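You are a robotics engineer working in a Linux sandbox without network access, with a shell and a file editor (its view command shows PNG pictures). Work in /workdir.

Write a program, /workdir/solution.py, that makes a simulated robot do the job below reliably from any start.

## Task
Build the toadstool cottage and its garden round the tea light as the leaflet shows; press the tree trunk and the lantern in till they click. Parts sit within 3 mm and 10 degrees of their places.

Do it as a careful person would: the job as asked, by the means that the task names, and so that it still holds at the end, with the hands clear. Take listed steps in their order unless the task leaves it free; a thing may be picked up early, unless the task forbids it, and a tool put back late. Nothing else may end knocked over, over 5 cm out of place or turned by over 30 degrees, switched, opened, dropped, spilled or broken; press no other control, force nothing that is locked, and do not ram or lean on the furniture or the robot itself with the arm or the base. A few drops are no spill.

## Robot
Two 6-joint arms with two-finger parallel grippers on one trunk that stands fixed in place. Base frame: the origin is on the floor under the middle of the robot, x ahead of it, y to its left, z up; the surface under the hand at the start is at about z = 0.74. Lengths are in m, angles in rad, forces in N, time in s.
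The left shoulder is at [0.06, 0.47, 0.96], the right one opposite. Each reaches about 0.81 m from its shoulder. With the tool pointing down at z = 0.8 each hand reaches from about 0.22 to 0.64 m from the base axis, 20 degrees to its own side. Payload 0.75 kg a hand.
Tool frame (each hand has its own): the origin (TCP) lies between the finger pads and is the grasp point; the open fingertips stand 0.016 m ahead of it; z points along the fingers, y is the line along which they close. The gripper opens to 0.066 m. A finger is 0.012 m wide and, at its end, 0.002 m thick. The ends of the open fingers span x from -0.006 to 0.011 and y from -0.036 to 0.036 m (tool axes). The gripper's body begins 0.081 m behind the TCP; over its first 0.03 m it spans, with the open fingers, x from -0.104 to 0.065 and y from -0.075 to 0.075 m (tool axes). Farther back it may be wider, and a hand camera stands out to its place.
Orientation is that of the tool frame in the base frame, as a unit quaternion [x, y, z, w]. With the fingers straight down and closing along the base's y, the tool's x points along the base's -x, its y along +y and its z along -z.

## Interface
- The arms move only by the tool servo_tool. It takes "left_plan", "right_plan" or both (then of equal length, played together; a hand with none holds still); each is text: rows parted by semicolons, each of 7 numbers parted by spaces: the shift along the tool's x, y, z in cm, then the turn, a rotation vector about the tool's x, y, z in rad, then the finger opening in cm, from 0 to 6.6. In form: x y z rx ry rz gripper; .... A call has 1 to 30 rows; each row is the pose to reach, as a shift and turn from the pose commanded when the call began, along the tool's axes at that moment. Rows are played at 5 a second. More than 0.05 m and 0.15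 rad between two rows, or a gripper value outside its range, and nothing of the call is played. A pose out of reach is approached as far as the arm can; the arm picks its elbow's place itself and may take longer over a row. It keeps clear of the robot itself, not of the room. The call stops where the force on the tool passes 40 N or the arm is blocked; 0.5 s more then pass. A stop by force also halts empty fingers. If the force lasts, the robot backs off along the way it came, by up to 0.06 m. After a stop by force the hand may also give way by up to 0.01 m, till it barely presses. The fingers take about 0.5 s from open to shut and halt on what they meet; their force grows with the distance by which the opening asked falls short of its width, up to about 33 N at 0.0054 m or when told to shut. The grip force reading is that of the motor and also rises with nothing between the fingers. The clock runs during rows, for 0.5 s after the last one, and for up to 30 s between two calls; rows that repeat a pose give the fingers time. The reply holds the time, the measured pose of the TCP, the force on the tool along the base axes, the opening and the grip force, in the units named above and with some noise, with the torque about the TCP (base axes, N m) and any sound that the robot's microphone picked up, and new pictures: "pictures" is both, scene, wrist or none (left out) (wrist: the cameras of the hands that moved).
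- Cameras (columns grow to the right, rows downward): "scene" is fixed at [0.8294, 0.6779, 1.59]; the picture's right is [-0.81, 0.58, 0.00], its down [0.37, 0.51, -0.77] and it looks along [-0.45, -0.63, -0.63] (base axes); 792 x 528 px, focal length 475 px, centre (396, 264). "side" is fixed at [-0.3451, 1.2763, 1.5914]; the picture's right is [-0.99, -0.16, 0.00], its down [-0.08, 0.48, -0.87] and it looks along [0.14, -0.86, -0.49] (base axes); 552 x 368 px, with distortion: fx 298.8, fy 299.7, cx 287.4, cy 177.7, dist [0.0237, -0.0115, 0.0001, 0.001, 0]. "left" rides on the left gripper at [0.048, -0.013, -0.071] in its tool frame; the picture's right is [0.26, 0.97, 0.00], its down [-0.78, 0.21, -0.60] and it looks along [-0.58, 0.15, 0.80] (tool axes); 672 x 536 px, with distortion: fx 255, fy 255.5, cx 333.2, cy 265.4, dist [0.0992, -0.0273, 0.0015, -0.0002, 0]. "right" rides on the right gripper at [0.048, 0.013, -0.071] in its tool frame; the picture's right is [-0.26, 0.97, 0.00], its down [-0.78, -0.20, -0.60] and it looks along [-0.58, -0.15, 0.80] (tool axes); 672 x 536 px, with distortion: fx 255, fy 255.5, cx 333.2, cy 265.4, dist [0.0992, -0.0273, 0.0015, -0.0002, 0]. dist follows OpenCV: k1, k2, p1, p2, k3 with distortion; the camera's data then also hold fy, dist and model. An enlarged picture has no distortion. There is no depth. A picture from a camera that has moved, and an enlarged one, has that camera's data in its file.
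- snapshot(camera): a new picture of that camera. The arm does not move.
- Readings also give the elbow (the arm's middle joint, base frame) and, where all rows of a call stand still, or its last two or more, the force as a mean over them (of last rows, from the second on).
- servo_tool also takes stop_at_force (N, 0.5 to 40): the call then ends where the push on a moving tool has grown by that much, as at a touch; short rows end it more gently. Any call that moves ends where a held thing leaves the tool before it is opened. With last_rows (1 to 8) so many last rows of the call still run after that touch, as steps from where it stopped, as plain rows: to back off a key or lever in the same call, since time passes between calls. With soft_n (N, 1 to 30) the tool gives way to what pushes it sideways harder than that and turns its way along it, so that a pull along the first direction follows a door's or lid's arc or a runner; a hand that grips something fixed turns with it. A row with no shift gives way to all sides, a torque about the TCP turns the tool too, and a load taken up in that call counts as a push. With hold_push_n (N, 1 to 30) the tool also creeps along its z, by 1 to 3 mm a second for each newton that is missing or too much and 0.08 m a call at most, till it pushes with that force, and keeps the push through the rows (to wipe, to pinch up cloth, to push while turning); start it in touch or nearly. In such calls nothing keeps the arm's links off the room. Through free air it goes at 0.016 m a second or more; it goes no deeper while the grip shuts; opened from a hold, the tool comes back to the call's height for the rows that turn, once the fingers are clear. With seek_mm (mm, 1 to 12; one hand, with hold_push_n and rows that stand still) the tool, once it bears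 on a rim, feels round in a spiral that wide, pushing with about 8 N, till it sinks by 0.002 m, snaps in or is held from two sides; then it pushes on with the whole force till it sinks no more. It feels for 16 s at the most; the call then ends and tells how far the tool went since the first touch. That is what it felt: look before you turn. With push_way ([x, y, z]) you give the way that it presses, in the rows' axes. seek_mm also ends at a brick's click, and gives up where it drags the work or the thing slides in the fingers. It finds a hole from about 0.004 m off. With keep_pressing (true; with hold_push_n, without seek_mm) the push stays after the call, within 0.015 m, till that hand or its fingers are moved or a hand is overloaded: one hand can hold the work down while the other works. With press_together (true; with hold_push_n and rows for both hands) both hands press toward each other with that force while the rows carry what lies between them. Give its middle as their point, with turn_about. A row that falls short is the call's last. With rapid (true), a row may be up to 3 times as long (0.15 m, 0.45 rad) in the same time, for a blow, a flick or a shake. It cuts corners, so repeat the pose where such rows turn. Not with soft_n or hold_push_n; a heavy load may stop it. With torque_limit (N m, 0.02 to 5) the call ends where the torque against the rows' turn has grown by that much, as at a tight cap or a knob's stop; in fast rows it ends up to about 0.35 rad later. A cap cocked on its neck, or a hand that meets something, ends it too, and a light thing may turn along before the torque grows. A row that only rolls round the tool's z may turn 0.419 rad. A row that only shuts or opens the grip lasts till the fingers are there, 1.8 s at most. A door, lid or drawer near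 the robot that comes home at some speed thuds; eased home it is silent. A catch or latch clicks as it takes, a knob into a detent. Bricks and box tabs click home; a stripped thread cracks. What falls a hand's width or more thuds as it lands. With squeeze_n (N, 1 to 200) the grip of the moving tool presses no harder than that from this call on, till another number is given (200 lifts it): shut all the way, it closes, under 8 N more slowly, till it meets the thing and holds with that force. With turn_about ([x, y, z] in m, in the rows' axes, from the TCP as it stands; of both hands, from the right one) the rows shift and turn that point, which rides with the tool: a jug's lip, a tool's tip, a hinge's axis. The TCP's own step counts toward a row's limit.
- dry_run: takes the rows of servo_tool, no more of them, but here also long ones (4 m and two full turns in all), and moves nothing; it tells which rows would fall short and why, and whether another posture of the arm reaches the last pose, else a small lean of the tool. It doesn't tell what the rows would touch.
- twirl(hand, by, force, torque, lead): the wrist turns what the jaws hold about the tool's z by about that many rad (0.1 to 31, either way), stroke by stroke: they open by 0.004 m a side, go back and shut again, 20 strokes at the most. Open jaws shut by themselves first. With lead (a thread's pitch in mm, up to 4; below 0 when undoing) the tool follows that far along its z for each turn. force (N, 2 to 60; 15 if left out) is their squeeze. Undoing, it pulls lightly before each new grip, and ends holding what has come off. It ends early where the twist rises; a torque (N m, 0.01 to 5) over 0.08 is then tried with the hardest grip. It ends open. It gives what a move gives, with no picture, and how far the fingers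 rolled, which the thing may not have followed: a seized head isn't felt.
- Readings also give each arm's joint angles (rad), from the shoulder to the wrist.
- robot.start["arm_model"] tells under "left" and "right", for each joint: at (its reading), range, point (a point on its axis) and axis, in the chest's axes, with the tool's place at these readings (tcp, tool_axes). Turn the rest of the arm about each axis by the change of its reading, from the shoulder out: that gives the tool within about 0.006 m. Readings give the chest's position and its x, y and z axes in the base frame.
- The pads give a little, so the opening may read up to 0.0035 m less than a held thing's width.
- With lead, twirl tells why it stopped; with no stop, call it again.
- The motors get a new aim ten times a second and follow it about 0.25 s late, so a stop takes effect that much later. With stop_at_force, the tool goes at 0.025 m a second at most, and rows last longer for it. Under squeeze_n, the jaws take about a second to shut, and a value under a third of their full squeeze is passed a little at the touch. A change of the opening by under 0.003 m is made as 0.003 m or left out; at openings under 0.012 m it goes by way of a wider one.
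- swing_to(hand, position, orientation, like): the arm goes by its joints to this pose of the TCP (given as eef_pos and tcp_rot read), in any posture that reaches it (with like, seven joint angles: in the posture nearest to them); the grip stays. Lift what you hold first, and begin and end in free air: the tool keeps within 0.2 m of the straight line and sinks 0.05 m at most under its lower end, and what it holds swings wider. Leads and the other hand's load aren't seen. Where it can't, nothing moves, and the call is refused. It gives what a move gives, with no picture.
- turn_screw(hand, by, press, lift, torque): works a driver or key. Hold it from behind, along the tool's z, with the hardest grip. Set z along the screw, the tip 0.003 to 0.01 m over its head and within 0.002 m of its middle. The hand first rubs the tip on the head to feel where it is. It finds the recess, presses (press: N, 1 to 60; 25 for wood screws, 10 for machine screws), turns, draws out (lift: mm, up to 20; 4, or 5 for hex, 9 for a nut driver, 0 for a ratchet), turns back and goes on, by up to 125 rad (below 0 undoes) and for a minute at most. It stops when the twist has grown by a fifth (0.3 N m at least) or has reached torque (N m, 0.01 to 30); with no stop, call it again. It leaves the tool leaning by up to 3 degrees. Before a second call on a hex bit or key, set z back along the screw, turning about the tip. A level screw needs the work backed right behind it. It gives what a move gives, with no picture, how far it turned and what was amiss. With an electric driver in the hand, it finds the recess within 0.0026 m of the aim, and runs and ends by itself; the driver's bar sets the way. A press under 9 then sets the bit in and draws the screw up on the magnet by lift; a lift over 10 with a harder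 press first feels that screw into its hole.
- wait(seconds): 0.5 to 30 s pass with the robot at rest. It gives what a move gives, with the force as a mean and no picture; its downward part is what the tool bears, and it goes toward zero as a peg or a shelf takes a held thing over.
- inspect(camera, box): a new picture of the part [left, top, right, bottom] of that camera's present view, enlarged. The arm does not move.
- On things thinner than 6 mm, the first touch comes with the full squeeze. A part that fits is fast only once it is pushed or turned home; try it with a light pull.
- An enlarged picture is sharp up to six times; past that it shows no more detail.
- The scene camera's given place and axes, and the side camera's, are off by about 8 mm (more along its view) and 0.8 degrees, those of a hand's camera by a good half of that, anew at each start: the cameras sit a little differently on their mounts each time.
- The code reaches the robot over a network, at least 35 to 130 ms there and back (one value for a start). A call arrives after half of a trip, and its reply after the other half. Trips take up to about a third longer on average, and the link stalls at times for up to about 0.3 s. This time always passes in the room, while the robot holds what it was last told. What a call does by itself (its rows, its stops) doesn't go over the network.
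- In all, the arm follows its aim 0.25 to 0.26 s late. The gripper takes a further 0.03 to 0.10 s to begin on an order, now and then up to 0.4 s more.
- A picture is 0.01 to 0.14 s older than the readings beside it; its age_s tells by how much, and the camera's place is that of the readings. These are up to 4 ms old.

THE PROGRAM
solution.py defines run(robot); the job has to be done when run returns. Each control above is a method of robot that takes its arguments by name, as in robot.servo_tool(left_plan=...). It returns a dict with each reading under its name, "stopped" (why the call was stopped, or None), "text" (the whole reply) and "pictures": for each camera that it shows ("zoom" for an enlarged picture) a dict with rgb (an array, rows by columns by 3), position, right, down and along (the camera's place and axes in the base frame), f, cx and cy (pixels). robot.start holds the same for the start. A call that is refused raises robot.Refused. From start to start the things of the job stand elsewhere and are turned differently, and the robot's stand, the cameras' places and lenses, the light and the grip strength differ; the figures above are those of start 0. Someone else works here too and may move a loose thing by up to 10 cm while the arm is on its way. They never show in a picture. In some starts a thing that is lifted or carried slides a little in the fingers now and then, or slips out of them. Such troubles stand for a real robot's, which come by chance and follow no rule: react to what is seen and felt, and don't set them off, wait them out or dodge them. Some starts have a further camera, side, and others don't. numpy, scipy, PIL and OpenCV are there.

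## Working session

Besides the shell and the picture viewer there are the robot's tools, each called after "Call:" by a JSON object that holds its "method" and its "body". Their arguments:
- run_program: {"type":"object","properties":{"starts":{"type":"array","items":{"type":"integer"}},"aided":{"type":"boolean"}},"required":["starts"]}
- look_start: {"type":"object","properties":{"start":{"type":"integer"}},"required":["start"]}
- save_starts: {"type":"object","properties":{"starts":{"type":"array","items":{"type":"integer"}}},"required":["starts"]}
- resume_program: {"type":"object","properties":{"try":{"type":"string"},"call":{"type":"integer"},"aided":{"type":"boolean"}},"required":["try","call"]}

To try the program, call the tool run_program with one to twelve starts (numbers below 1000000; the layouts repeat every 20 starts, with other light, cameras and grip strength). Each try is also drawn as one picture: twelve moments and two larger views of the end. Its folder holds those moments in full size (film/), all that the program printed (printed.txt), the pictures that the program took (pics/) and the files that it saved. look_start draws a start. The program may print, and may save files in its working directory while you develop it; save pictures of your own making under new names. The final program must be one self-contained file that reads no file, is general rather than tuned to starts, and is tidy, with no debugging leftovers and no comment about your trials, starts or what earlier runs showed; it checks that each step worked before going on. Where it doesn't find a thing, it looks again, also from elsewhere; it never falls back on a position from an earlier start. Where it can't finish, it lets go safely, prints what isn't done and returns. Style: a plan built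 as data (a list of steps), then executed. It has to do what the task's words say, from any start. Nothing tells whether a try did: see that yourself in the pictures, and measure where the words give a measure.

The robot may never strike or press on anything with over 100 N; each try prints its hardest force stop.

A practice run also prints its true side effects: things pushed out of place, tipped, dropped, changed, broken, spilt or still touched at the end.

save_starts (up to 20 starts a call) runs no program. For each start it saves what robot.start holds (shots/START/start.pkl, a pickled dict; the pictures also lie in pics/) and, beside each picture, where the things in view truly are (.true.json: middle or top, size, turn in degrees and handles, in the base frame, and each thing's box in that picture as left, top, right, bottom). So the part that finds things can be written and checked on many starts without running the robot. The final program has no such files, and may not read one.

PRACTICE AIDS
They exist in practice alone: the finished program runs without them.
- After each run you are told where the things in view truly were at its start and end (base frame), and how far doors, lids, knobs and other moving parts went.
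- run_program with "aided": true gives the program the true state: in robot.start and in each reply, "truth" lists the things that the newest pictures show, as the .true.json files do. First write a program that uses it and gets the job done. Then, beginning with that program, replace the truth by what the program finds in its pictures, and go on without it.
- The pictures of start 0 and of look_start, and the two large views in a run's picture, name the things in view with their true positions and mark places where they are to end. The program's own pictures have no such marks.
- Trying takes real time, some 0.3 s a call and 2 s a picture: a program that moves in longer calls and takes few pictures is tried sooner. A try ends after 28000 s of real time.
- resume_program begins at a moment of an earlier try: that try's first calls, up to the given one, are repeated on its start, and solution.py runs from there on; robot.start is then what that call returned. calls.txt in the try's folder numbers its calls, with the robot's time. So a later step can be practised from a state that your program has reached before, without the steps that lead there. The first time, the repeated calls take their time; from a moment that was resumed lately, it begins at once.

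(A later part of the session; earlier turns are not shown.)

```bash
cd /workdir; cat src/i_world.py; cat src/k_crew.py
```

```text
# ---------------------------------------------------------------- finding things

MAT_SIZE, MAT_THICKNESS = np.array([0.32, 0.68]), 9 * MM
WORKSPACE = np.array([[0.2, -0.52], [0.76, 0.48]])
DOUBTFUL, CONFIRMED, CLEAR = 0.35, 0.5, 0.7     # scores of a fit
IN_SIGHT = 60       # outline points that have to be in view for a fit to tell anything


class Thing(Body):
    def __init__(self, name, T):
        super().__init__(KINDS[name].shape, T)
        self.name, self.kind = name, KINDS[name]
        self.host = None        # the thing that it has been built into
        self.seat = None        # its pose in the frame of that thing
        self.moves = 0          # how often it has been put down on the mat
        self.views = []         # that have shown it since it last moved

    def straighten(self):
        """Gives a built thing the lean and the height of its seat, which pictures of a small part of it tell poorly."""
        seat = self.host.T @ self.seat
        R = shortest_turn(self.T[:3, 2], seat[:3, 2]) @ self.T[:3, :3]
        self.T = pose(R, [*(self.centre - R @ self.shape.centre)[:2], seat[2, 3]])

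    def strays(self, goal, angle, distance):
        """Whether it is turned or shifted by more than this from a pose that looks like the goal."""
        goal = self.kind.nearest(goal, self.T)
        return norm(difference(goal, self.T)[:3]) > angle or norm(apply(goal, self.shape.centre) - self.centre) > distance


class Volume:
    """For each cell of a box over the table, the share of the views that show each paint there."""
    STEP = 3 * MM
    PAINTS = sorted({kind.paint for kind in KINDS.values()} | {"mat"})

    def __init__(self, views, bounds, top=0.055):
        xs, ys = (np.arange(low, high, self.STEP) for low, high in np.transpose(bounds))
        self.axes = xs, ys, np.arange(-6 * MM, top, self.STEP)
        votes = np.zeros([len(axis) for axis in self.axes] + [len(self.PAINTS) + 1], np.float32)
        for view in views:
            likeness = self.likeness(view)
            for k, z in enumerate(self.axes[2]):
                pixels = view.level_map(xs, ys, z)
                away = (xs[:, None] - view.eye[0]) ** 2 + (ys - view.eye[1]) ** 2
                i, j = np.nonzero(view.shows(pixels) & (away < min(0.36, 3 * (view.eye[2] - z)) ** 2))
                u, v = (pixels[i, j] / 2 + 0.25).astype(int).T
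                votes[i, j, k] += likeness[v, u]
        votes /= np.maximum(votes[..., -1:] + 0.5, 2.5)
        self.shares = dict(zip(self.PAINTS, np.moveaxis(votes, -1, 0)))

    def likeness(self, view):
        """Per pixel of the halved picture: how like each paint it is and, last, whether it is free of the fingers."""
        tone = tones(cv2.resize(view.rgb, None, fx=0.5, fy=0.5, interpolation=cv2.INTER_AREA) * np.float32(view.balance))
        apart = np.stack([unlikeness(tone, PAINTS[paint]) for paint in self.PAINTS + ["table"]], -1)
        like = np.clip(1 + (apart.min(-1, keepdims=True) - apart) / 2, 0, 1) / (1 + (apart / 3.5) ** 4)
        like[..., :-1] *= np.clip(0.3 + (apart[..., -1:] - apart[..., :-1]) / 1.5, 0, 1)
        like[..., -1] = 1
        for finger in view.screens:
            for piece in finger.shape.pieces:
                corners = cv2.convexHull(np.int32(view.project(apply(finger.T, piece.points * MM)) / 2))
                like[cv2.fillConvexPoly(np.zeros(like.shape[:2], np.uint8), corners, 1) > 0] = 0
        return like

    def point(self, cell):
        return np.array([axis[k] for axis, k in zip(self.axes, cell)])

    def peaks(self, paint, size):
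        """The places where a lump of this paint and size is likeliest, best first."""
        smooth = ndimage.gaussian_filter(self.shares[paint], size / 3.5 / self.STEP, mode="nearest", truncate=2.5)
        width = 2 * int(size.max() / self.STEP) + 5
        smooth -= ndimage.uniform_filter(smooth, (width, width, 1))
        cells = np.argwhere((smooth == ndimage.maximum_filter(smooth, 5)) & (smooth > 0.1))
        return [self.point(cell) for cell in cells[np.argsort(-smooth[tuple(cells.T)])]]

    def best_shift(self, paint, points, shifts):
        """Of these shifts, the one that puts the points most into the paint, and the share that they get."""
        share = self.shares[paint]
        cells = np.round((points + shifts[:, None] - self.point((0, 0, 0))) / self.STEP).astype(int)
        means = share[tuple(np.clip(cells, 0, np.array(share.shape) - 1).T)].mean(0) - 3 * shifts[:, 2] - 0.5 * norm(shifts)
        return shifts[means.argmax()], means.max()

    def erase(self, body, margin=4 * MM, rest=0.0):
        """Fades the paints in and round a body that accounts for them."""
        corners = apply(body.T, body.shape.points)
        window = tuple(slice(*np.searchsorted(axis, (low - margin, high + margin)))
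                       for axis, low, high in zip(self.axes, corners.min(0), corners.max(0)))
        points = np.stack(np.meshgrid(*(axis[part] for axis, part in zip(self.axes, window)), indexing="ij"), -1)
        near = np.array([body.shape.distance(layer.reshape(-1, 3)) < margin for layer in apply(inverse(body.T), points)], bool)
        for share in self.shares.values():
            share[window][near.reshape(points.shape[:3])] *= rest

    def mat(self):
        """The mat's least and greatest corner."""
        shares = ndimage.uniform_filter(self.shares["mat"][..., 2], np.round(MAT_SIZE / self.STEP).astype(int), mode="constant")
        middle = self.point(np.unravel_index(shares.argmax(), shares.shape))
        return np.array([middle - MAT_SIZE / 2, middle + MAT_SIZE / 2])

    def leaflets(self, beyond):
        """Wedges over the large white areas beyond this x, where a leaflet leans away on its stand."""
        white = ndimage.binary_opening((self.shares["white"][..., 0] > 0.4) & (self.axes[0] > beyond)[:, None], np.ones((3, 3)))
        areas, count = ndimage.label(ndimage.binary_dilation(white, iterations=2))
        wedges = []
        for cells in (np.argwhere(white & (areas == k + 1)) for k in range(count)):
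            if np.ptp(cells[:, 1]) * self.STEP > 0.08:
                foot = np.array([[*self.point(cell), -MAT_THICKNESS] for cell in cells[ConvexHull(cells).vertices]])
                corners = np.vstack([foot, *(foot + (0.18, y, z) for y in (-0.12, 0.12) for z in (0, 0.18))])
                wedges.append(Body(Shape([solid("white", corners / MM)]), np.eye(4)))
        return wedges


def best_views(views, point, count, others=()):
    """Those of the views that show the point from near by and from different sides."""
    probes = point + np.array([(0, 0, 0), (1, 0, 1), (-1, 0, 1), (0, 1, 1), (0, -1, 1)]) * 6 * MM

    def clear(view):
        return (view.shows(view.project(point), 10) and (point - view.eye) @ view.T[:3, 2] > 0.03
                and np.any([body.hides(view.eye, probes) for body in [*view.screens, *others]], axis=0).mean() < 0.5)
    left, chosen = [view for view in views if clear(view)], []
    while left and len(chosen) < count:
        left.sort(key=lambda view: norm(view.eye - point) * (1 + sum(
            np.exp(-angle_between(view.eye - point, other.eye - point) / 0.35) for other in chosen)))
        chosen.append(left.pop(0))
    return chosen


class World:
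    """The mat with the leaflets behind it, and the things that have been found."""

    def __init__(self, mat=WORKSPACE, leaflets=()):
        self.mat, self.leaflets, self.things = mat, list(leaflets), []
        corners = np.c_[mat, [-MAT_THICKNESS, 0]]
        self.slab = Body(Shape([block("mat", *((corners - corners.mean(0)) / MM))]), pose(p=corners.mean(0)))

    def named(self, name):
        return [thing for thing in self.things if thing.name == name]

    def move(self, thing, T):
        """Gives a thing a new pose, and takes along what has been built into it."""
        thing.T = T
        for other in self.things:
            if other.host is thing:
                self.move(other, T @ other.seat)

    def join(self, part, host, seats):
        """Counts a part as built into the nearest of these seats of the host."""
        part.host, part.seat = host, min(seats, key=lambda T: norm(apply(host.T @ T, part.shape.centre) - part.centre))
        self.things = [thing for thing in self.things if thing is not part] + [part]
        self.move(part, host.T @ part.seat)

    def floor(self, points, margin=2 * MM):
        """The height of the mat or the table under each point."""
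        over = ((points[..., :2] > self.mat[0] - margin) & (points[..., :2] < self.mat[1] + margin)).all(-1)
        return np.where(over, 0, -MAT_THICKNESS)

    def around(self, point, reach, but=()):
        return [body for body in self.things + self.leaflets
                if body not in but and norm(body.centre - point) < body.shape.radius + reach]

    def screens(self, point, but=()):
        """What may hide a thing at this point."""
        return self.around(point, 0.12, but) + [self.slab] * bool(self.floor(point, -0.04) < 0)

    def in_sight(self, thing, views):
        outlines = [visible_outline(view, thing, self.screens(thing.centre, [thing]), 5) for view in views]
        return sum(len(outline[0]) for outline in outlines if outline) >= IN_SIGHT

    def guesses(self, kind, rest, place, volume):
        """Likely poses of a kind that rests in this way with its painted part near the place."""
        painted = kind.painted
        probes = np.random.default_rng(0).permutation(painted.wire)[:120]
        probes = np.clip(probes, painted.low + 2 * MM, painted.high - 2 * MM)
        steps = np.linspace(-1, 1, 11) * max(0.5 * min(painted.radius, 0.06), 6 * MM)
        rises = np.arange(0, max(place[2] + 12 * MM, 10 * MM), 3 * MM)
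        shifts = np.array(np.meshgrid(steps, steps, rises)).reshape(3, -1).T
        found = []
        for yaw in np.arange(0, 360 / kind.turns if rest in (FOOT, HEAD) else 360, 15):
            R = rot_z(yaw * DEG) @ shortest_turn(rest, -UP)
            height = self.floor(place, -8 * MM) - (kind.shape.points @ R[2]).min()
            T = pose(R, [*(place - R @ painted.centre)[:2], height])
            shift, _ = volume.best_shift(kind.paint, apply(T, probes), shifts)
            shift, share = volume.best_shift(kind.paint, apply(T, probes), shift + shifts[::len(rises)] / 4)
            found.append((share, shifted(T, shift)))
        return [T for _, T in sorted(found, key=lambda entry: -entry[0])[:24 if kind.turns == ROUND else 12]]

    def recognise(self, kind, place, volume, views):
        """The best fit of a kind whose painted part lies about at this place."""
        shape, others = kind.shape, self.screens(place)
        views, prior = best_views(views, place, 7, others), certainty(12 * DEG, 6 * MM)
        best, spacing = Fit(np.eye(4), prior, 0.0, 0), 5 + 3 * (shape.radius > 0.04)

        def refined(T):
            return fit_body(shape, T, views, prior, (4, 2.5, 1.5, 0.8), others, spacing=spacing)

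        for rest in kind.rests if len(views) > 1 else ():
            rough = [fit_body(shape, T, views[:4], prior, (7, 4, 2), others, spacing=1.5 * spacing)
                     for T in self.guesses(kind, rest, place, volume)]
            best = max([best] + [refined(fit.T) for fit in sorted(rough, key=score)[-3:]], key=score)
            if best.score > 0.65:
                break
        middle, random = pose(p=shape.centre), np.random.default_rng(0)
        for _ in range(2 if best.score > 0.6 * DOUBTFUL else 0):
            best = max([best] + [refined(best.T @ middle @ pose(R) @ inverse(middle)) for R in kind.mistakes], key=evidence)
            if best.score > 0.62:
                break
            for step in random.normal(size=(12, 6)) * np.repeat([0.12, 3 * MM + 0.03 * shape.radius], 3):
                best = max(best, refined(nudged(best.T @ middle, step) @ inverse(middle)), key=score)
        return best

    def find(self, name, count, volume, views):
        """Looks for so many more things of a kind, and takes those that it finds into the world."""
        kind, found = KINDS[name], {}
        size = kind.painted.high - kind.painted.low
        for place in volume.peaks(kind.paint, size)[:count + 3]:
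            place[2] = max(place[2], self.floor(place) + 0.35 * size.min())
            if any(body.distance(place[None], 1) < 2 * MM for body in [*self.things, *found]):
                continue
            fit = self.recognise(kind, place, volume, views)
            thing = Thing(name, fit.T)
            rivals = [other for other in found if other.gap(thing, MM) < 0]
            sunk = any(body.distance(apply(fit.T, kind.painted.wire), 1) < -4 * MM for body in self.things)
            if fit.score > max([DOUBTFUL] + [found[other] for other in rivals]) and not sunk:
                found = {other: value for other, value in found.items() if other not in rivals} | {thing: fit.score}
            if sum(value > CONFIRMED for value in found.values()) >= count:
                break
        things = sorted(found, key=found.get)[::-1][:count]
        self.things = self.things + things
        for thing in things:
            thing.views = best_views(views, thing.centre, 4, self.screens(thing.centre, [thing]))
            volume.erase(thing)
        return things

    def built_on(self, thing):
        """The thing and all that it carries."""
        return [thing] + [part for other in self.things if other.host is thing for part in self.built_on(other)]

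    def confirm(self, thing, views):
        """Whether the views show a thing about where it should be, unless it is built in out of sight; a loose one is moved there."""
        others = self.screens(thing.centre, [thing])
        views = best_views(views, thing.centre, 7, [other for other in others if other not in self.built_on(thing)])
        fit = fit_body(thing.shape, thing.T, views, certainty(3 * DEG, 2 * MM), (4, 2.5, 1.5, 0.8), others)
        if thing.host:
            return fit.score > DOUBTFUL or fit.count < IN_SIGHT
        if fit.score > DOUBTFUL:
            self.move(thing, fit.T)
            thing.views = views[:4]
        return fit.score > DOUBTFUL

    def update(self, volume, views):
        """Keeps the things that the views show at their places, and looks for all the others."""
        for leaflet in self.leaflets:
            volume.erase(leaflet, 0)
            volume.erase(leaflet, 0.04, 0.5)
        volume.erase(self.slab, -MM)
        for thing in [thing for thing in self.things if not thing.host and not self.confirm(thing, views)]:
            group, kept = self.built_on(thing), self.things
            self.things = [other for other in kept if other not in group]
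            if len(group) > 1:
                found = self.find(thing.name, 1, volume, views)
                self.things = kept
                if not found:
                    raise Mishap(f"the {thing.name} has not been found again")
                self.move(thing, found[0].T)
        for thing in self.things[::-1]:
            if thing.host and len(self.built_on(thing)) == 1 and not self.confirm(thing, views):
                self.things.remove(thing)
        for thing in self.things:
            volume.erase(thing)
        for name, kind in KINDS.items():
            if len(self.named(name)) < kind.count:
                self.find(name, kind.count - len(self.named(name)), volume, views)


# ---------------------------------------------------------------- two arms that move about and look

# For the left arm, mirrored for the right: x, y, and the tool's azimuth, tilt and roll in degrees.
SURVEY = [(0.3, 0.2, 60, 10, 60), (0.45, 0.25, 90, 25, 30), (0.55, 0.25, 30, 10, -60), (0.35, 0.35, -30, 10, -60),
          (0.3, 0.1, -60, 10, -30), (0.5, 0.05, -30, 40, 0), (0.55, 0.25, 0, 10, 60), (0.55, 0.35, -60, 10, 0),
          (0.5, 0.1, -120, 25, 0), (0.5, 0.15, -120, 10, 0), (0.4, 0.35, -120, 10, -60), (0.45, 0.4, -60, 40, 0)]
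SURVEY_HEIGHT = 0.16
BASE_AREA = np.array([[0.33, -0.27], [0.72, 0.22]])
STOREY = 25 * MM            # the steps in which a way is raised till it is free
ARM_MARGIN = 35 * MM        # the room that one arm leaves the other


def column(aim, height):
    """Aims that lead straight up, or as nearly so as the arm can, till the tool is at this height."""
    aims = [aim]
    while len(aims) < 14 and forward(aims[-1])[2, 3] + SHOULDER_HEIGHT - MAT_HEIGHT < height:
        T = forward(aims[-1])
        higher = backward(shifted(T, STOREY * UP))
        straight = np.isfinite(strain(higher)) and np.abs(higher - aims[-1]).max() < 0.3
        aims.append(higher if straight else aims[-1] - np.eye(6)[1] * STOREY / norm(T[:2, 3]))
    return aims


@cache
def outlooks():
    """Axes of the tool, each with a vector from its camera to a point that it sees well."""
    grid = np.meshgrid(np.arange(-180, 180, 20), (5, 20, 35, 50, 65), np.arange(-90, 91, 30), (-8, -35, -52), (0.12, 0.16, 0.2, 0.24, 0.29))
    *angles, sight, distance = (values.ravel() for values in grid)
    R = leaning(*np.multiply(angles, DEG))
    return R, (R @ spin(1, sight * DEG))[..., 2] * distance[:, None]


def promise(view, body, others):
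    """The information on a body's pose that an enlarged picture from this view would give."""
    outline = visible_outline(view, body, others, 1.5)
    if outline is None:
        return np.zeros((6, 6))
    points, outward, _ = outline
    J = np.c_[np.cross(points - body.T[:3, 3], outward), outward]
    return 0.05 * J.T @ J / (0.2 * MM) ** 2


def doubt_of(information):
    """How far the foot of a thing may be off, with some regard to its lean."""
    covariance = np.linalg.inv(information + certainty(5 * DEG, 3 * MM))
    return np.sqrt(np.diag(covariance) @ [0.015 ** 2, 0.015 ** 2, 0.003 ** 2, 1, 1, 1])


class Crew:
    def __init__(self, robot):
        self.arms = [Arm(robot, side) for side in ("left", "right")]
        self.world, self.surveys = World(), 0
        self.random = np.random.default_rng(0)

    def other(self, arm):
        return self.arms[arm is self.arms[0]]

    def is_free(self, arm, angles, margin, avoid=(), apart=ARM_MARGIN):
        """Whether the arm and its load have this much room at these readings, and stay so far apart from the other arm."""
        bodies = arm.bodies(angles, arm.opening if arm.held else WIDE_OPEN)
        tool = bodies[2].T
        bodies += [Body(arm.held.shape, tool @ arm.grip)] if arm.held else fingers(tool, 0.0)
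        return (clears_stand(angles) and corners(*bodies)[:, 2].min() >= margin
                and room(bodies, self.world.around(tool[:3, 3], 0.25, [arm.held]), margin) >= margin
                and room(bodies, [*self.other(arm).bodies(), *avoid], apart) >= apart)

    def way(self, arm, goal, apart):
        """Rows that rise from the arm's aim over whatever stands before the goal, and rows that go on from there."""
        for height in np.arange(0.05, 0.33, STOREY):
            up, down = column(arm.aim, height), column(goal, height)[::-1]
            over = np.linspace(down[0], up[-1], int(1.5 * rows_between(np.array([up[-1], down[0]]))[0]) + 2)
            if all(self.is_free(arm, aim + sag(aim), 22 * MM, apart=apart) for aim in over):
                return eased(up), [*eased([up[-1], down[0]]), *eased(down)]
        raise NoWay(f"there is no free way for the {arm.side} arm")

    def steady(self, arm):
        """Makes the arm's aim known again after a stop, in free air."""
        if not arm.aim_known:
            arm.play([arm.aim, *eased(column(arm.aim, 0.17))])
            arm.swing(arm.aim)

    def follow(self, arm, aims, span=None, apart=ARM_MARGIN, **options):
        """Finds a way to the first of these aims and plays them; the fingers go to the span once they are clear."""
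        if np.isnan(aims).any():
            raise NoWay(f"a pose is out of the {arm.side} arm's reach")
        self.steady(arm)
        rise, rest = self.way(arm, aims[0], apart)
        if span not in (None, arm.span) and len(rise):
            arm.play(rise)
            rise = []
        arm.play([*rise, *rest, *aims[1:]], span, **options)

    def travel(self, arm, tool, axis=UP, **options):
        """Brings the tool to about this pose, coming down the axis."""
        self.follow(arm, arm.descent(tool, axis), **options)

    def park(self, arm):
        """Takes the arm to its rest; where room is short, it passes the other arm more closely."""
        if np.abs(arm.aim - REST).max() > 0.1:
            for apart in (ARM_MARGIN, 20 * MM):
                with suppress(NoWay):
                    return self.follow(arm, [REST], apart=apart)
            self.follow(arm, [REST], apart=5 * MM)

    def look(self, arm, points):
        """A wide picture and an enlarged one round these points."""
        view = arm.look()
        view.screens = view.screens + self.other(arm).bodies()
        close = arm.enlarge(points)
        view.tints = close.tints = TINTS
        return [view, close]

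    def watch(self, arm, body, first, avoid=()):
        """Takes the arm to where its camera adds most to what the first view tells of the body."""
        point, mount = apply(body.T, body.shape.centre * (1, 1, 0.7)), arm.calibration.mount
        others = self.world.screens(point, [body]) + self.other(arm).bodies()
        R, sights = outlooks()
        tools = np.tile(np.eye(4), (len(R), 1, 1))
        tools[:, :3, :3], tools[:, :3, 3] = R, point - sights - R @ mount[:3, 3]
        angles = arm.calibration.angles(tools)
        effort = 0.1 * strain(angles) + norm(sights) / 0.3
        rank = effort + (unit(sights) @ unit(point - first.eye)) ** 2 + self.random.random(len(R)) * 0.5
        chosen = np.nonzero(np.isfinite(rank) & (tools[:, 2, 3] > 0.03) & (point[2] - sights[:, 2] > 0.07))[0]
        for probe in apply(body.T, self.random.choice(body.shape.wire, 8)):
            rank[chosen] += 0.3 * np.any([other.hides(probe, point - sights[chosen]) for other in others], axis=0)
        for obstacle in [*self.other(arm).bodies(), *avoid]:
            local = inverse(obstacle.T) @ tools[chosen]
            points = corners(*hand(np.eye(4), WIDE_OPEN)) @ np.swapaxes(local[:, :3, :3], 1, 2) + local[:, None, :3, 3]
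            chosen = chosen[obstacle.shape.distance(points.reshape(-1, 3)).reshape(points.shape[:2]).min(1) > ARM_MARGIN]
        known, options = promise(first, body, others), []
        for i in chosen[np.argsort(rank[chosen])]:
            if self.is_free(arm, angles[i], 23 * MM, avoid):
                doubt = doubt_of(known + promise(arm.foresee(tools[i]), body, others))
                options.append((np.log(doubt) + 0.6 * effort[i], i))
                if len(options) == 40:
                    break
        for _, i in sorted(options):
            with suppress(NoWay):
                return self.follow(arm, [angles[i] - sag(angles[i])] * 4, WIDE_OPEN, pictures="wrist")
        raise NoWay(f"the {arm.side} arm has no place to look from")

    def measure(self, thing, views, doubt, earlier=()):
        """Fits a thing to new views and earlier ones, starting from about where it should be, and moves it there."""
        others, prior, middle = self.world.screens(thing.centre, [thing]), certainty(*doubt), pose(p=thing.shape.centre)
        best = fit_body(thing.shape, thing.T, [*earlier, *views], prior, others=others)
        for k, step in enumerate(self.random.normal(size=(24, 6)) * np.repeat(doubt, 3)):
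            if k < 6 or best.score < CLEAR:
                origin, scale, reaches = (thing.T, 1.5, (5, 3, 2, 1, 0.6)) if k % 2 else (best.T, 0.5, (2, 1, 0.6, 0.6))
                start = nudged(origin @ middle, step * scale) @ inverse(middle)
                best = max(best, fit_body(thing.shape, start, [*earlier, *views], prior, reaches, others, thing.T), key=evidence)
        if fit_body(thing.shape, best.T, views, certainty(0.3 * DEG, 0.2 * MM), (0.6,), others).score < DOUBTFUL:
            raise Mishap(f"the {thing.name} is not where it was expected")
        self.world.move(thing, thing.kind.nearest(best.T, thing.T))
        return best

    def anchor(self, views, thing):
        """Shifts the views from one camera till they show the thing just where it is."""
        others = self.world.screens(thing.centre, [thing])
        seen = fit_body(thing.shape, thing.T, views, certainty(0.1 * DEG, 0.5 * MM), (1, 0.6), others).T
        for view in views:
            view.T = thing.T @ inverse(seen) @ view.T

    def tour(self, arm):
        """Pictures from all over the arm's side of the mat; every later tour takes them from somewhat different places."""
        views = []
        for entry in SURVEY:
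            x, y, azimuth, tilt, roll = entry + self.random.uniform(-1, 1, 5) * (0.03, 0.04, 25, 5, 20) * (self.surveys > 0)
            R = leaning(-arm.sign * azimuth * DEG, tilt * DEG, -arm.sign * roll * DEG)
            aims = [backward(pose(R, np.array([x, -arm.sign * y, MAT_HEIGHT + SURVEY_HEIGHT + rise]) - arm.socket)) for rise in (0, 0.03, 0.06)]
            for aim in aims:
                if aim[2] > 0.4 and self.is_free(arm, aim + sag(aim), 22 * MM):
                    with suppress(NoWay):
                        self.follow(arm, [aim] * 3, WIDE_OPEN, pictures="wrist")
                        views.append(arm.look())
                        break
        self.park(arm)
        return [arm.locate(view) for view in views]

    def agree_on_origin(self, tours):
        """Makes both arms count the grid's cells from one origin, by where each of them sees the base."""
        worlds = World(), World()
        for world, views in zip(worlds, tours):
            world.find("base", 1, Volume(views, BASE_AREA, 0.025), views)
            if not world.things:
                raise Mishap("the base has not been found")
        apart = worlds[0].things[0].T[:3, 3] - worlds[1].things[0].T[:3, 3]
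        self.arms[1].calibration.shift(np.round(apart / CELL) * CELL * (1, 1, 0))
        for view in tours[1]:
            self.arms[1].locate(view)

    def survey(self):
        """Looks over the whole mat, and brings the world up to date."""
        tours = [self.tour(arm) for arm in self.arms]
        self.surveys += 1
        if not self.world.things:
            self.agree_on_origin(tours)
        views = tours[0] + tours[1]
        volume = Volume(views, WORKSPACE)
        if not self.world.things:
            mat = volume.mat()
            self.world = World(mat, volume.leaflets(mat[1, 0] + 0.01))
        self.world.update(volume, views)
        for view in views:
            view.blurs.clear()
```

```bash
cd /workdir; cat src/j_plan.py; cat src/g_hand.py
```

```text
# ---------------------------------------------------------------- what goes where

@dataclass
class Step:
    part: str
    host: str               # the thing that takes the part
    seats: list             # a pose in the host's frame for each such part
    depth: float            # how far it slides along its own axis to get there
    drop: float = 0.0       # how far above its seat it may be let go
    click: bool = False


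def seat(x, y, z, yaw=0.0):
    return pose(rot_z(yaw), np.array([x, y, z]) * MM)


SPOT_SEATS = [pose(rot_z(k * 90 * DEG)) @ seat(26.5, 0, 25.6) @ pose(rot_y(SPOT_LEAN)) @ seat(0.25, 0, -10.35) for k in range(4)]
WINDOW_SEATS = [seat(0, y, 22, 90 * DEG) for y in (-24.55, 24.55)]
FENCE_SEATS = [seat(*place, LAWN_TOP - 10.2, yaw) for place, yaw in FENCE_PLACES]

PLAN = [
    Step("tea light", "base", [seat(*PLINTH, LAWN_TOP)], 6 * MM, 3 * MM),
    Step("wall", "base", [seat(*PLINTH, LAWN_TOP)], 7 * MM, 2 * MM),
    Step("door", "wall", [seat(-24.55, 0, 6.4, 180 * DEG)], 43.6 * MM, 21 * MM),
    Step("window", "wall", WINDOW_SEATS, 28 * MM, 21 * MM),
    Step("roof", "wall", [seat(0, 0, 43.1)], 7 * MM),
    Step("spot", "roof", SPOT_SEATS, 10.35 * MM, 3 * MM),
    Step("trunk", "base", [seat(*TREE_HOLE, LAWN_TOP - 11)], 11 * MM, click=True),
    Step("large tier", "trunk", [seat(0, 0, 30.9, -90 * DEG)], 42 * MM, 18 * MM),
    Step("medium tier", "trunk", [seat(0, 0, 46.6, -90 * DEG)], 26.2 * MM, 12 * MM),
    Step("small tier", "trunk", [seat(0, 0, 61.6, -90 * DEG)], 11.2 * MM, 3 * MM),
    Step("fence", "base", FENCE_SEATS, 9.3 * MM, 3 * MM),
    Step("lantern", "base", [seat(*LANTERN_HOLE, LAWN_TOP - 11.15)], 11.15 * MM, click=True),
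]


# ---------------------------------------------------------------- choosing grips
# A leeway from 0 to 1 gives up more and more of the margins that a plan should have.

SPARE_TRAVEL = np.array([0.12, 0.055, 0.12, 0.12, 0.12, 0.12])      # of each joint


class Grasps:
    """Poses of the tool in a thing's frame, with the width between the fingers and a cost."""

    def __init__(self, shape, entries):
        self.shape = shape
        self.T, self.width, self.cost = (np.array(column) for column in zip(*entries))
        self.fitting = {}

    def fits(self, i):
        """Whether the shut fingers meet the thing with their tips first."""
        if i not in self.fitting:
            thing = Body(self.shape, np.eye(4))
            self.fitting[i] = min(body.gap(thing, MM) for body in hand(self.T[i], self.width[i])) > -0.8 * MM
        return self.fitting[i]


@cache
def grasps_of(name):
    entries = []
    for point, axis, width, cost in KINDS[name].grips:
        for side in (1, -1) if KINDS[name].turns == 1 else (1,):
            y = side * np.array(axis, float)
            for angle in np.arange(0, 360, 7.5) * DEG:
                z = turn(y * angle) @ (FACE if y[2] else FOOT)
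                R = np.c_[np.cross(y, z), y, z]
                entries.append((pose(R, np.array(point) * MM - R @ PAD), width * MM, cost))
    return Grasps(KINDS[name].shape, entries)


def strain(angles, leeway=0.0):
    """What a posture costs: little in the middle of the arm's reach, infinite where it won't do."""
    stretch, roll, pitch = angles[..., 2], np.abs(angles[..., 3]), angles[..., 4]
    fine = (np.minimum(angles - LOWEST, HIGHEST - angles) > SPARE_TRAVEL * (1 - 0.7 * leeway)).all(-1) & clears_stand(angles)
    fine &= (stretch > 0.55 - 0.15 * leeway) & (pitch > 0.25 - 0.1 * leeway) & (roll < 2.1 + 0.3 * leeway)
    cost = 3 * np.maximum(1.15 - stretch, 0) ** 2 + 8 * np.maximum(0.6 - pitch, 0) ** 2 + 0.15 * roll ** 2 + 0.03 * angles[..., 5] ** 2
    return np.where(fine, cost, np.inf)


def headroom(world, tools, opening):
    """The heights of the fingers and of the palm above the mat or the table, for an array of tool poses."""
    tips = FINGER.points + np.multiply.outer(opening, (0, 0.5, 0))[..., None, :]
    heights = []
    for local in (np.concatenate([tips, tips * (1, -1, 1)], -2), PALM.points):
        points = local @ np.swapaxes(tools[:, :3, :3], 1, 2) + tools[:, None, :3, 3]
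        heights.append((points[..., 2] - world.floor(points)).min(1))
    return heights


def room(bodies, obstacles, limit):
    return min([body.gap(other, limit) for body in bodies for other in obstacles], default=limit)


@dataclass
class Pose:
    """A pose at which a thing is taken or let go, so far above where it rests."""
    T: np.ndarray
    axis: np.ndarray        # along which it comes and goes
    run: float = 0.0        # how far along the axis the hand has to find its way
    drop: float = 0.0
    cost: float = 0.0
    final: bool = False     # whether it is the thing's seat


class Station:
    """What each grasp costs an arm for a thing at one of several poses; room round the hand is checked on demand."""

    def __init__(self, world, arm, thing, grasps, poses, leeway=0.0):
        self.world, self.arm, self.thing, self.grasps = world, arm, thing, grasps
        self.least_room = 0.3 - 0.25 * leeway
        turns = [pose(rot_z(2 * np.pi * k / thing.kind.turns)) for k in range(thing.kind.turns)]
        self.poses = [replace(entry, T=entry.T @ T) for entry in poses for T in turns]
        self.tools = np.array([shifted(entry.T, entry.axis * entry.drop) for entry in self.poses])[:, None] @ grasps.T
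        self.costs, self.openings = np.full(self.tools.shape[:2], np.inf), {}
        s, i = np.nonzero((self.tools[..., 2, 2] < 0.1 * leeway - 0.3) & (np.abs(self.tools[..., 2, 1]) < 0.5 + 0.1 * leeway))
        if len(s):
            tools = self.tools[s, i]
            tips, palm = headroom(world, tools, grasps.width[i] + 8 * MM)
            above = tools.copy()
            above[:, :3, 3] += np.array([entry.axis * (entry.run + 20 * MM) for entry in self.poses])[s]
            cost = np.maximum(strain(arm.calibration.angles(tools), leeway), strain(arm.calibration.angles(above), leeway + 0.3))
            cost += 4.8 * (1 + tools[:, 2, 2]) ** 2 + 4 * tools[:, 2, 1] ** 2
            cost += np.clip(1 - tips / (3 * MM), 0, 1) ** 2 + np.clip(1 - palm / 0.025, 0, 1) ** 2
            cost += np.array([entry.cost for entry in self.poses])[s]
            self.costs[s, i] = np.where((tips > (0.5 - leeway) * MM) & (palm > (6 - 3 * leeway) * MM), cost, np.inf)

    def check(self, s, i):
        """Chooses how far the fingers open, and adds the cost of the room that this leaves."""
        entry, tool, width = self.poses[s], self.tools[s, i], self.grasps.width[i]
        self.openings[s, i], best = None, 0.0
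        if self.grasps.fits(i):
            thing, obstacles = Body(self.thing.shape, entry.T), self.world.around(tool[:3, 3], 0.16, [self.thing])
            rises = np.arange(0, entry.run + 24 * MM, 7 * MM)
            for play in (11 * MM, 6.5 * MM):
                opening = min(max(width + play, 13 * MM), WIDE_OPEN)
                least = min(1.0, (opening - width) / (9 * MM))
                for rise in rises:
                    *tips, palm = hand(shifted(tool, entry.axis * rise), opening)
                    shut = fingers(shifted(tool, entry.axis * rise), width) if rise < 8 * MM and entry.run else []
                    wanted = 4 * MM + min(rise / 5, 2.5 * MM)
                    least = min(least, room(tips + shut, obstacles, wanted) / wanted, room(tips, [thing], 3 * MM) / (3 * MM))
                    if least > max(best, self.least_room) and rise in (rises[0], rises[-1]):
                        least = min(least, room([palm], [*obstacles, thing], 0.018) / 0.018)
                    if least <= max(best, self.least_room):
                        break
                if least > max(best, self.least_room):
                    self.openings[s, i], best = opening, least
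                if best > 0.72:
                    break
        else:
            self.costs[:, i] = np.inf
        self.costs[s, i] += 5 * (1 - best) ** 2 if best else np.inf


@dataclass
class Hold:
    pose: Pose
    tool: np.ndarray
    width: float
    opening: float


@dataclass
class Leg:
    """One grasp that takes a thing through some stations."""
    cost: float
    arm: Arm = None
    holds: list = ()


def cost_of(leg):
    return leg.cost


def best_leg(stations, limit=np.inf):
    grasps = stations[0].grasps
    for _ in range(1500):
        totals = grasps.cost + sum(station.costs.min(0) for station in stations)
        i = totals.argmin()
        if not totals[i] < limit:
            break
        chosen = [(station, station.costs[:, i].argmin()) for station in stations]
        unchecked = [(station, s) for station, s in chosen if (s, i) not in station.openings]
        if not unchecked:
            holds = [Hold(station.poses[s], station.tools[s, i], grasps.width[i], station.openings[s, i]) for station, s in chosen]
            return Leg(totals[i], stations[0].arm, holds)
        station, s = unchecked[-1]
        station.check(s, i)
    return Leg(np.inf)


def seat_poses(step, seats):
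    drops = np.linspace(0, step.drop, int(np.ceil(step.drop / (3 * MM))) + 1)
    return [Pose(T, T[:3, 2], step.depth - drop, drop, drop / 0.012, True) for T in seats for drop in drops]


def free_places(world, thing):
    """A few places on the mat where there is room to put a thing down and take it anew."""
    xs, ys = (np.arange(low + 0.05, high - 0.05, 0.015) for low, high in world.mat.T)
    places = np.array([(x, y, 0.005) for x in xs for y in ys])
    others = [other for other in world.things if other is not thing]
    free = np.min([other.shape.distance(apply(inverse(other.T), places)) for other in others], axis=0) - thing.shape.radius
    merit = np.minimum(free, 0.045) - 0.06 * np.abs(places[:, 0] - 0.38)
    return [places[(merit - 0.15 * np.abs(places[:, 1] - y)).argmax()] * (1, 1, 0) for y in (0.0, 0.14, -0.14)]


def layovers(world, thing, rests, drop=0.0, cost=0.0):
    """Poses in which a thing may be put down on the mat, with one of these directions of its own pointing down."""
    poses, kind = [], thing.kind
    for place in free_places(world, thing):
        for rest in rests:
            for yaw in np.arange(0, 360 / kind.turns if rest == FOOT else 360, 30) * DEG:
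                R = rot_z(yaw) @ shortest_turn(rest, -UP)
                T = pose(R, [*(place - R @ kind.shape.centre)[:2], -(kind.shape.points @ R[2]).min()])
                poses.append(Pose(T, UP, MM, drop, cost))
    return poses


def resting_poses(world, thing):
    """Poses in which a thing may be put down, the better ways first."""
    others = [rest for rest in thing.kind.rests if rest not in (FOOT, *thing.kind.layovers)]
    return layovers(world, thing, thing.kind.layovers), layovers(world, thing, others, cost=3.5)


def direct_leg(world, arms, thing, stops, leeway):
    """The best leg by either arm through one pose of each of the stops."""
    return min((best_leg([Station(world, arm, thing, grasps_of(thing.name), poses, leeway) for poses in stops]) for arm in arms), key=cost_of)


def first_leg(world, arms, thing, start, goals, leeway):
    """The leg that takes a thing from the start to one of the goals, or to a layover if that makes it easier."""
    grasps = grasps_of(thing.name)
    starts, ends = ([Station(world, arm, thing, grasps, poses, leeway) for arm in arms] for poses in ([start], goals))
    best = min(map(best_leg, zip(starts, ends)), key=cost_of)
    if best.cost <= 4 + sum(min(best_leg([station], best.cost).cost for station in stations) for stations in (starts, ends)):
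        return best
    for poses in resting_poses(world, thing):
        options = []
        for layover in poses:
            middles = [Station(world, arm, thing, grasps, [replace(layover, cost=1.5 + thing.moves)], leeway) for arm in arms]
            pairs = list(zip(starts, middles)), list(zip(middles, ends))
            options.append((sum(min((grasps.cost + a.costs.min(0) + b.costs.min(0)).min() for a, b in side) for side in pairs), pairs))
        for bound, pairs in sorted(options, key=lambda option: option[0])[:12]:
            if bound < best.cost - 0.3:
                there, on = (min((best_leg(pair, best.cost) for pair in side), key=cost_of) for side in pairs)
                best = min(best, replace(there, cost=there.cost + on.cost), key=cost_of)
        if best.holds:
            break
    return best


# ---------------------------------------------------------------- the hand, in millimetres along the tool's axes

def slabs(*levels):
    """A convex piece through rectangles (z, least x, most x, least y, most y)."""
    return solid("dark", [(x, y, z) for z, x0, x1, y0, y1 in levels for x in (x0, x1) for y in (y0, y1)])


KNUCKLE = (-30, -19.3, 17.6, 4.67, 22.1)
FINGER = Shape([slabs((16.3, -1.75, 8.3, 0, 1.4), KNUCKLE), slabs(KNUCKLE, (-50, -31, 28, 5, 29), (-81, -22, 22, 0, 30))])
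PALM = Shape([slabs((-81, -22, 22, -75, 75), (-111, -22, 22, -75, 75)), slabs((-81, -104, -60, -24, 24), (-130, -104, 0, -24, 24)),
              slabs((-67, 52, 58, -26, 26), (-81, 36, 66, -26, 26), (-111, 0, 60, -26, 26)),
              slabs((-100, -32, 32, -38, 38), (-235, -32, 32, -38, 38))])
PAD = np.array([3.3, 0.0, 14.3]) * MM       # the point between the fingertips that grips
WIDE_OPEN = 66 * MM


def fingers(T, opening):
    shut = 1 - opening / WIDE_OPEN
    place = pose(p=(0, opening / 2, shut * (1.44 - 2.8 * shut) * MM))
    return [Body(FINGER, T @ place), Body(FINGER, T @ np.diag([1.0, -1.0, 1.0, 1.0]) @ place)]


def hand(T, opening):
    return [*fingers(T, opening), Body(PALM, T)]
```

```bash
cd /workdir; cat dev/logs.py dev/off.py dev/rep.py dev/ms.py dev/st.py; cat src/x_debug.py dev/x_debug.py 2>/dev/null; ls runs | tail -30
```

```text
import pickle, glob, cv2, numpy as np, os
def load(run):
    """list of (n,name,kw,reply) with picture paths attached"""
    out=[]; f=open(f'/workdir/runs/{run}/log.pkl','rb')
    try:
        while 1: out.append(pickle.load(f))
    except EOFError: pass
    files=sorted(glob.glob(f'/workdir/runs/{run}/pics/*.png'))
    groups={}
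    for p in files:
        b=os.path.basename(p)[:-4].split('_'); groups.setdefault(int(b[0]),{})[b[1]]=p
    gs=[groups[k] for k in sorted(groups)]; i=0
    for rec in out:
        d=rec[3]
        if d['pictures']:
            while set(gs[i])!=set(d['pictures']): i+=1
            for c in d['pictures']: d['pictures'][c]['path']=gs[i][c]
            i+=1
    return out
def rgb(p):
    p['rgb']=cv2.imread(p['path'])[:,:,::-1].copy(); return p
def notes(run):
    out=[]; f=open(f'/workdir/runs/{run}/notes.pkl','rb')
    try:
        while 1: out.append(pickle.load(f))
    except EOFError: pass
    return out
"""an offline Builder from a saved state"""
from lib import *
_dbg=open('/workdir/dev/x_debug.py').read(); exec(_dbg[_dbg.index('def restore('):_dbg.index("@wrap(Builder,'build')")])
def offline(run,k,call=None):
    L=logs.load(run) if call else None; st=pickle.load(open(f'/workdir/runs/{run}/state{k:02d}.pkl','rb')).get('first') or L[0][3]
    for p in st['pictures'].values(): p['rgb']=np.zeros((536,672,3),'u1')
    class R: start=st
    b=Builder(R); restore(b,pickle.load(open(f'/workdir/runs/{run}/state{k:02d}.pkl','rb'))); b.surveys=1
    for a in b.arms:
        a.angles=a.aim.copy()
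        if call: a.read(L[call][3]); a.aim=a.angles-sag(a.angles)
        def play(aims,span=None,a=a,**k): print(a.side,len(aims),'rows',aims[-1], a.calibration.tool(aims[-1])[:3,3]); a.aim=aims[-1]; a.angles=a.aim+sag(a.aim)
        a.play=play
    return b
# rep.py RUN : short report of every start of a run
import sys,glob,re
for d in sorted(glob.glob(f'/workdir/runs/{sys.argv[1]}_start*'),key=lambda d:int(d.split('start')[1])):
    t=open(d+'/printed.txt').read().splitlines(); out=[]; cur=''
    for l in t:
        if '=====' in l: cur=l.split('=====')[1].split('real')[0].strip(); at=l.split()[0]
        elif re.search(r'^(Once more|Looking anew|Not done|The cottage)|Error|UNDONE|SURPRISE',l): out.append(f'   {at if cur else ""} {cur}: {l[:130]}')
        elif "lack [" in l and "lack []" not in l: out.append('   '+l[:160])
    n=sum('SEATED' in l for l in t); end=[l for l in t if 'END real' in l]
    print(d.split('/')[-1],'seated',n,end[-1] if end else ''); 
    prev=None
    for o in out:
        key=re.sub(r'\[\d+\]','',o)
        if key!=prev: print(o)
        else: print('      again')
        prev=key
# ms.py RUN:n ... -> /tmp/a.png
import sys,cv2,numpy as np
ims=[]
for a in sys.argv[2:]:
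    s,n=a.split(':'); im=cv2.imread(f'/workdir/runs/{sys.argv[1]}_start{s}/m{int(n):03d}.jpg'); cv2.putText(im,s,(5,45),0,0.6,(0,0,255),2); ims.append(im)
w=max(i.shape[1] for i in ims); ims=[np.pad(i,((0,0),(0,w-i.shape[1]),(0,0))) for i in ims]
if len(ims)>2:
    ims+=[ims[0]*0]*(len(ims)%2); im=np.vstack([np.hstack(ims[i:i+2]) for i in range(0,len(ims),2)]); im=cv2.resize(im,None,fx=0.8,fy=0.8,interpolation=cv2.INTER_AREA)
else: im=np.vstack(ims)
cv2.imwrite('/tmp/a.png',im)
# st.py RUN : per fitting, the sequence of corrections / slides
import sys,glob,re,collections
by=collections.defaultdict(list)
for d in sorted(glob.glob(f'/workdir/runs/{sys.argv[1]}_start*'),key=lambda d:int(d.split('start')[1])):
    seq=None
    for l in open(d+'/printed.txt'):
        m=re.search(r'PLACE (\D+) \[',l)
        if m: seq=[]; by[m[1]].append((d.split('start')[1],seq))
        elif 'PICK' in l or '=====' in l: seq=None
        elif seq is not None:
            m=re.search(r'height (\S+) aside (\S+) turn (\S+)',l)
            if m: seq.append('%.0f/%.1f'%(float(m[1]),float(m[2]))+('t%.0f'%float(m[3]) if float(m[3])>2.5 else ''))
            elif ' slide ' in l: seq.append('v' if float(re.search(r'slide \w+ \[(.*?)\]',l)[1].split()[2])<0 else '^')
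            elif 'press' in l: seq.append('P')
            elif 'heard' in l: seq.append(re.search(r"heard: (\w+)",l)[1])
            elif l.startswith(('Once','Looking')): seq.append('!'+' '.join(l.split()[-3:]))
for k,v in by.items():
    if len(sys.argv)>2 and k not in sys.argv[2:]: continue
    print(k)
    for s,seq in v:
        if any('/' in x for x in seq): print('  ',s,' '.join(seq))

import traceback, os, copy, sys
DBG=dict(n=0,robot=None,t0=time.time())
def P(*a): print(f"[{DBG['robot'].n-1}]",*a,flush=True)
def mmdeg(d): return 'd(%5.1f %5.1f %5.1f)mm (%5.1f %5.1f %5.1f)deg'%(*(d[3:]*1e3),*(d[:3]/DEG))
def overlay(view,bodies,others,label):
    im=view.rgb[:,:,::-1].copy()
    for b in bodies:
        e=find_edges(view,b,1e-3,others)
        if e is not None:
            for p,s,ql in zip(view.project(e.points),e.support,e.quality):
                cv2.circle(im,tuple(np.int32(p*8)),11,(0,255,0) if s>0.5 else (0,200,255) if s>0.25 else (0,0,255) if ql>0.25 else (255,0,255),-1,cv2.LINE_AA,3)
    im=cv2.resize(im,(504,402),interpolation=cv2.INTER_AREA); cv2.putText(im,label,(5,20),0,0.6,(0,0,255),2); return im
def wrap(cls,name):
    def deco(f):
        old=getattr(cls,name); setattr(cls,name,lambda s,*a,**k:f(old,s,*a,**k))
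    return deco
@wrap(Crew,'measure')
def _(old,s,thing,views,*a,**k):
    T0=thing.T.copy(); fit=None
    try: fit=old(s,thing,views,*a,**k)
    finally:
        DBG['n']+=1; n=DBG['n']; others=s.world.screens(thing.centre,[thing])
        zs=[v for v in views if v.lens is None][-2:] if thing.name!='base' else views[-4:][::2]
        zs=zs if len(zs)>1 else views[-2:]
        if fit: P(f'  m{n} {thing.name} s={fit.score:.2f} n={fit.count}',mmdeg(difference(thing.T,T0)),'doubt %.2f'%(doubt_of(fit.information)*1e3)) if thing.host is None and thing.name!='base' or fit.score<0.6 or norm(difference(thing.T,T0)[3:])>0.4e-3 else 0
        else: P(f'  m{n} {thing.name} FAILED')
        cv2.imwrite(f'm{n:03d}.jpg',np.hstack([overlay(v,[thing],others,f'm{n} {thing.name}') for v in zs]),[1,85])
        note(DBG['robot'],'measure',n=n,name=thing.name,T0=T0,T=thing.T,views=[(v.T,getattr(v,'call',None)) for v in views],world=[(t.name,t.T) for t in s.world.things],screens=[[(b.shape is FINGER,b.shape is PALM,b.T) for b in v.screens] for v in views],balance=[v.balance for v in views])
    return fit
@wrap(Crew,'anchor')
def _(old,s,views,thing):
    T0=views[0].T; old(s,views,thing); d=apply(views[0].T@inverse(T0),thing.centre)-thing.centre; d=d@T0[:3,:3]
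    if norm(d[:2])>0.25e-3: P('    anchor',d*1e3)
@wrap(Fitting,'sight')
def _(old,s):
    old(s); d=difference(s.part.T,s.goal); P('    height %.1f aside %.2f turn %.1f'%(s.height*1e3,norm(sideways(d[3:],s.axis))*1e3,norm(d[:3])/DEG))
@wrap(Arm,'press')
def _(old,s,force,point):
    p0=apply(s.tool,PAD); old(s,force,point); P('  press',force,'F',s.force,'M',s.torque,'moved',(apply(s.tool,PAD)-p0)*1e3,'lag',(s.aim-s.angles+sag(s.angles))*1e3)
@wrap(Arm,'correct')
def _(old,s,*a):
    DBG['corr']=DBG.get('corr',0)+1; old(s,*a)
@wrap(Arm,'settle')
def _(old,s,step,point,axis,tol):
    DBG['corr']=0; local=apply(inverse(s.tool),point); old(s,step,point,axis,tol); P('  settle',s.side,mmdeg(step),'x%d'%DBG['corr'],'left',(point+step[3:]-apply(s.tool,local))*1e3)
@wrap(Arm,'slide')
def _(old,s,shift,point,*a,**k):
    local=apply(inverse(s.tool),point); old(s,shift,point,*a,**k); P('  slide',s.side,shift*1e3,'short',(point+shift-apply(s.tool,local))*1e3,'F',s.force)
@wrap(Arm,'play')
def _(old,s,aims,span=None,**k):
    try: old(s,aims,span,**k)
    finally:
        extra={a:b for a,b in s.reply.items() if 'sound' in a or 'heard' in a}
        lines=[l for l in s.reply['text'].splitlines() if not l.startswith(('clock','left_','right_','chest','stops so far','left j','right j'))]
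        if lines or extra: P('  TEXT',lines,extra)
    if span is not None and span==0: P('  fingers',s.side,'span %.1f opening %.1f'%(span*1e3,s.opening*1e3),'grip',s.reply[s.side+'_gripper_force'])
@wrap(Arm,'look')
def _(old,s):
    v=old(s)
    if len(s.calibration.samples)>11 and (not v.sighting or not v.sighting.placed): P('  look',s.side,'NO GRID' if not v.sighting else 'unplaced')
    return v
@wrap(View,'__init__')
def _(old,s,picture,T):
    old(s,picture,T); s.call=picture.get('call')
@wrap(Handler,'grasp')
def _(old,s,arm,thing,hold):
    P('PICK',thing.name,arm.side,thing.centre*1e3,'tilt %.0f'%np.degrees(np.arccos(min(1,-hold.tool[2,2]))),'w %.1f open %.1f'%(hold.width*1e3,hold.opening*1e3),'q',arm.calibration.angles(hold.tool))
    try: old(s,arm,thing,hold)
    except Surprise as e: P('SURPRISE',e); raise
    P('  held',mmdeg(difference(arm.grip,inverse(hold.tool)@hold.pose.T@pose(inverse(hold.pose.T)[:3,:3]@hold.pose.T[:3,:3]))) if thing.kind.turns==1 else '', 'pad in thing',apply(inverse(arm.grip),PAD)*1e3)
@wrap(Handler,'hold_for')
def _(old,s,arm,poses):
    h=old(s,arm,poses); P('PLACE',arm.held.name,h.pose.T[:3,3]*1e3,'tilt %.0f drop %.0f open %.1f'%(np.degrees(np.arccos(min(1,-h.tool[2,2]))),h.pose.drop*1e3,h.opening*1e3),'q',arm.calibration.angles(h.tool)); return h
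def state_of(b):
    things=b.world.things
    st=DBG['robot'].start; first={k:v for k,v in st.items() if k!='pictures'}|dict(pictures={c:{a:v for a,v in p.items() if a!='rgb'} for c,p in st['pictures'].items()})
    return dict(first=first,call=DBG['robot'].last_move,things=[(t.name,t.T,things.index(t.host) if t.host else None) for t in things],seats=[t.seat for t in things],mat=b.world.mat,leaflets=[x.shape.points for x in b.world.leaflets],
        arms=[dict(aim=a.aim,aim_known=a.aim_known,pull=a.pull,span=a.span,mat_colours=a.mat_colours,cal=a.calibration.__dict__|dict(samples=[x.__dict__ for x in a.calibration.samples])) for a in b.arms])
def restore(b,st):
    b.world=World(st['mat'],[Body(Shape([solid('white',p/MM)]),np.eye(4)) for p in st['leaflets']]); b.world.things=[Thing(n,T) for n,T,_ in st['things']]
    for t,(_,_,h) in zip(b.world.things,st['things']): t.host=None if h is None else b.world.things[h]
    for k,t in enumerate(b.world.things): t.seat=st['seats'][k] if 'seats' in st else inverse(t.host.T)@t.T if t.host else None
    for a,d in zip(b.arms,st['arms']):
        cal=d.pop('cal'); a.__dict__.update(d); a.calibration.__dict__.update(cal); a.calibration.samples=[Sighting(**x) for x in cal['samples']]
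@wrap(Builder,'build')
def _(old,s,step):
    before=[t for t in s.world.things if t.host]; k=len(before)
    if not os.path.exists(f'state{k:02d}.pkl') or k==0: pickle.dump(state_of(s),open(f'state{k:02d}.pkl','wb'))
    P('=====',k,step.part,'real %.0f'%(time.time()-DBG['t0']),'clock',max(a.reply['clock'] for a in s.arms)); old(s,step)
    pickle.dump(state_of(s),open(f'state{k+1:02d}.pkl','wb'))
@wrap(World,'join')
def _(old,s,t,host,seats):
    d=min((difference(inverse(host.T)@t.T,t.kind.nearest(T,inverse(host.T)@t.T)) for T in seats),key=lambda d:norm(d[3:])); P('SEATED',t.name,mmdeg(d)); old(s,t,host,seats)
_print=print
def print(*a,**k):
    _print(*a,**k)
    if a and str(a[0]).startswith('Looking') and not isinstance(sys.exc_info()[1],Mishap): _print('Error',traceback.format_exc()[-1500:])
@wrap(World,'update')
def _(old,s,*a):
    T0={t:t.T for t in s.things}; old(s,*a)
    P('CONFIRM',DBG.pop('conf',[]))
    P('SURVEY new:',[(t.name,np.round(t.centre*1e3).tolist()) for t in s.things if t not in T0] if T0 else len(s.things),'lack',[k for k in KINDS if len(s.named(k))<KINDS[k].count],'moved',[(t.name,round(float(norm(t.T[:3,3]-T0[t][:3,3]))*1e3,1)) for t in s.things if t in T0 and norm(t.T[:3,3]-T0[t][:3,3])>1.5e-3])
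@wrap(Builder,'recover')
def _(old,s):
    if DBG.get('skip'): DBG['skip']-=1
    else: old(s)
@wrap(Crew,'survey')
def _(old,s):
    if DBG.get('skip'): DBG['skip']-=1; return
    DBG['rounds']=DBG.get('rounds',0)+1
    if DBG['rounds']>MAXROUNDS: raise RuntimeError('too many rounds')
    old(s)
_fb=fit_body
@wrap(World,'confirm')
def _(old,s,thing,views):
    global fit_body
    T0=thing.T; got=[]
    fit_body=lambda *a,**k:(got.append(_fb(*a,**k)),got[-1])[1]
    try: r=old(s,thing,views)
    finally: fit_body=_fb
    if thing.host or not r: DBG.setdefault('conf',[]).append('%s %.2f/%d %.1f'%(thing.name,got[0].score,got[0].count,norm(got[0].T[:3,3]-T0[:3,3])*1e3))
    return r
MAXROUNDS=8
_run=run
RESUME=None; UNTIL=99
def run(robot):
    DBG['robot']=robot=Logged(robot)
    try:
        if RESUME is None and UNTIL==99: _run(robot)
        else:
            if RESUME:
                first=pickle.load(open(f'/workdir/runs/{RESUME[0]}/state{RESUME[1]:02d}.pkl','rb')).get('first') or pickle.load(open(f'/workdir/runs/{RESUME[0]}/log.pkl','rb'))[3]
                for c,p in first['pictures'].items(): p['rgb']=np.zeros((536,672,3),'u1')
                now=robot.start; robot.start=first; b=Builder(robot)
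                for a in b.arms: a.read(now)
                restore(b,pickle.load(open(f'/workdir/runs/{RESUME[0]}/state{RESUME[1]:02d}.pkl','rb'))); b.surveys=1
            else: b=Builder(robot)
            if RESUME: DBG['skip']=2
            b.work(PLAN[:UNTIL]); P('UNDONE',[st.part for st in PLAN if b.lacking(st)])
    except Exception as e: print(''.join(l for l in traceback.format_tb(e.__traceback__) if 'in _\n' not in l and 'lambda' not in l and 'in run' not in l).replace('~','').replace('^',''),repr(e))
    P('END real %.0f'%(time.time()-DBG['t0']))
    print(' '*1500+'.')
022_start9
023_start14
023_start15
023_start16
023_start17
023_start18
023_start19
023_start2
023_start5
024_start20
024_start21
024_start22
024_start23
024_start24
024_start28
024_start31
024_start33
025_start25
025_start26
025_start27
025_start29
025_start30
025_start32
025_start34
025_start35
025_start36
025_start37
025_start38
025_start39
good
```

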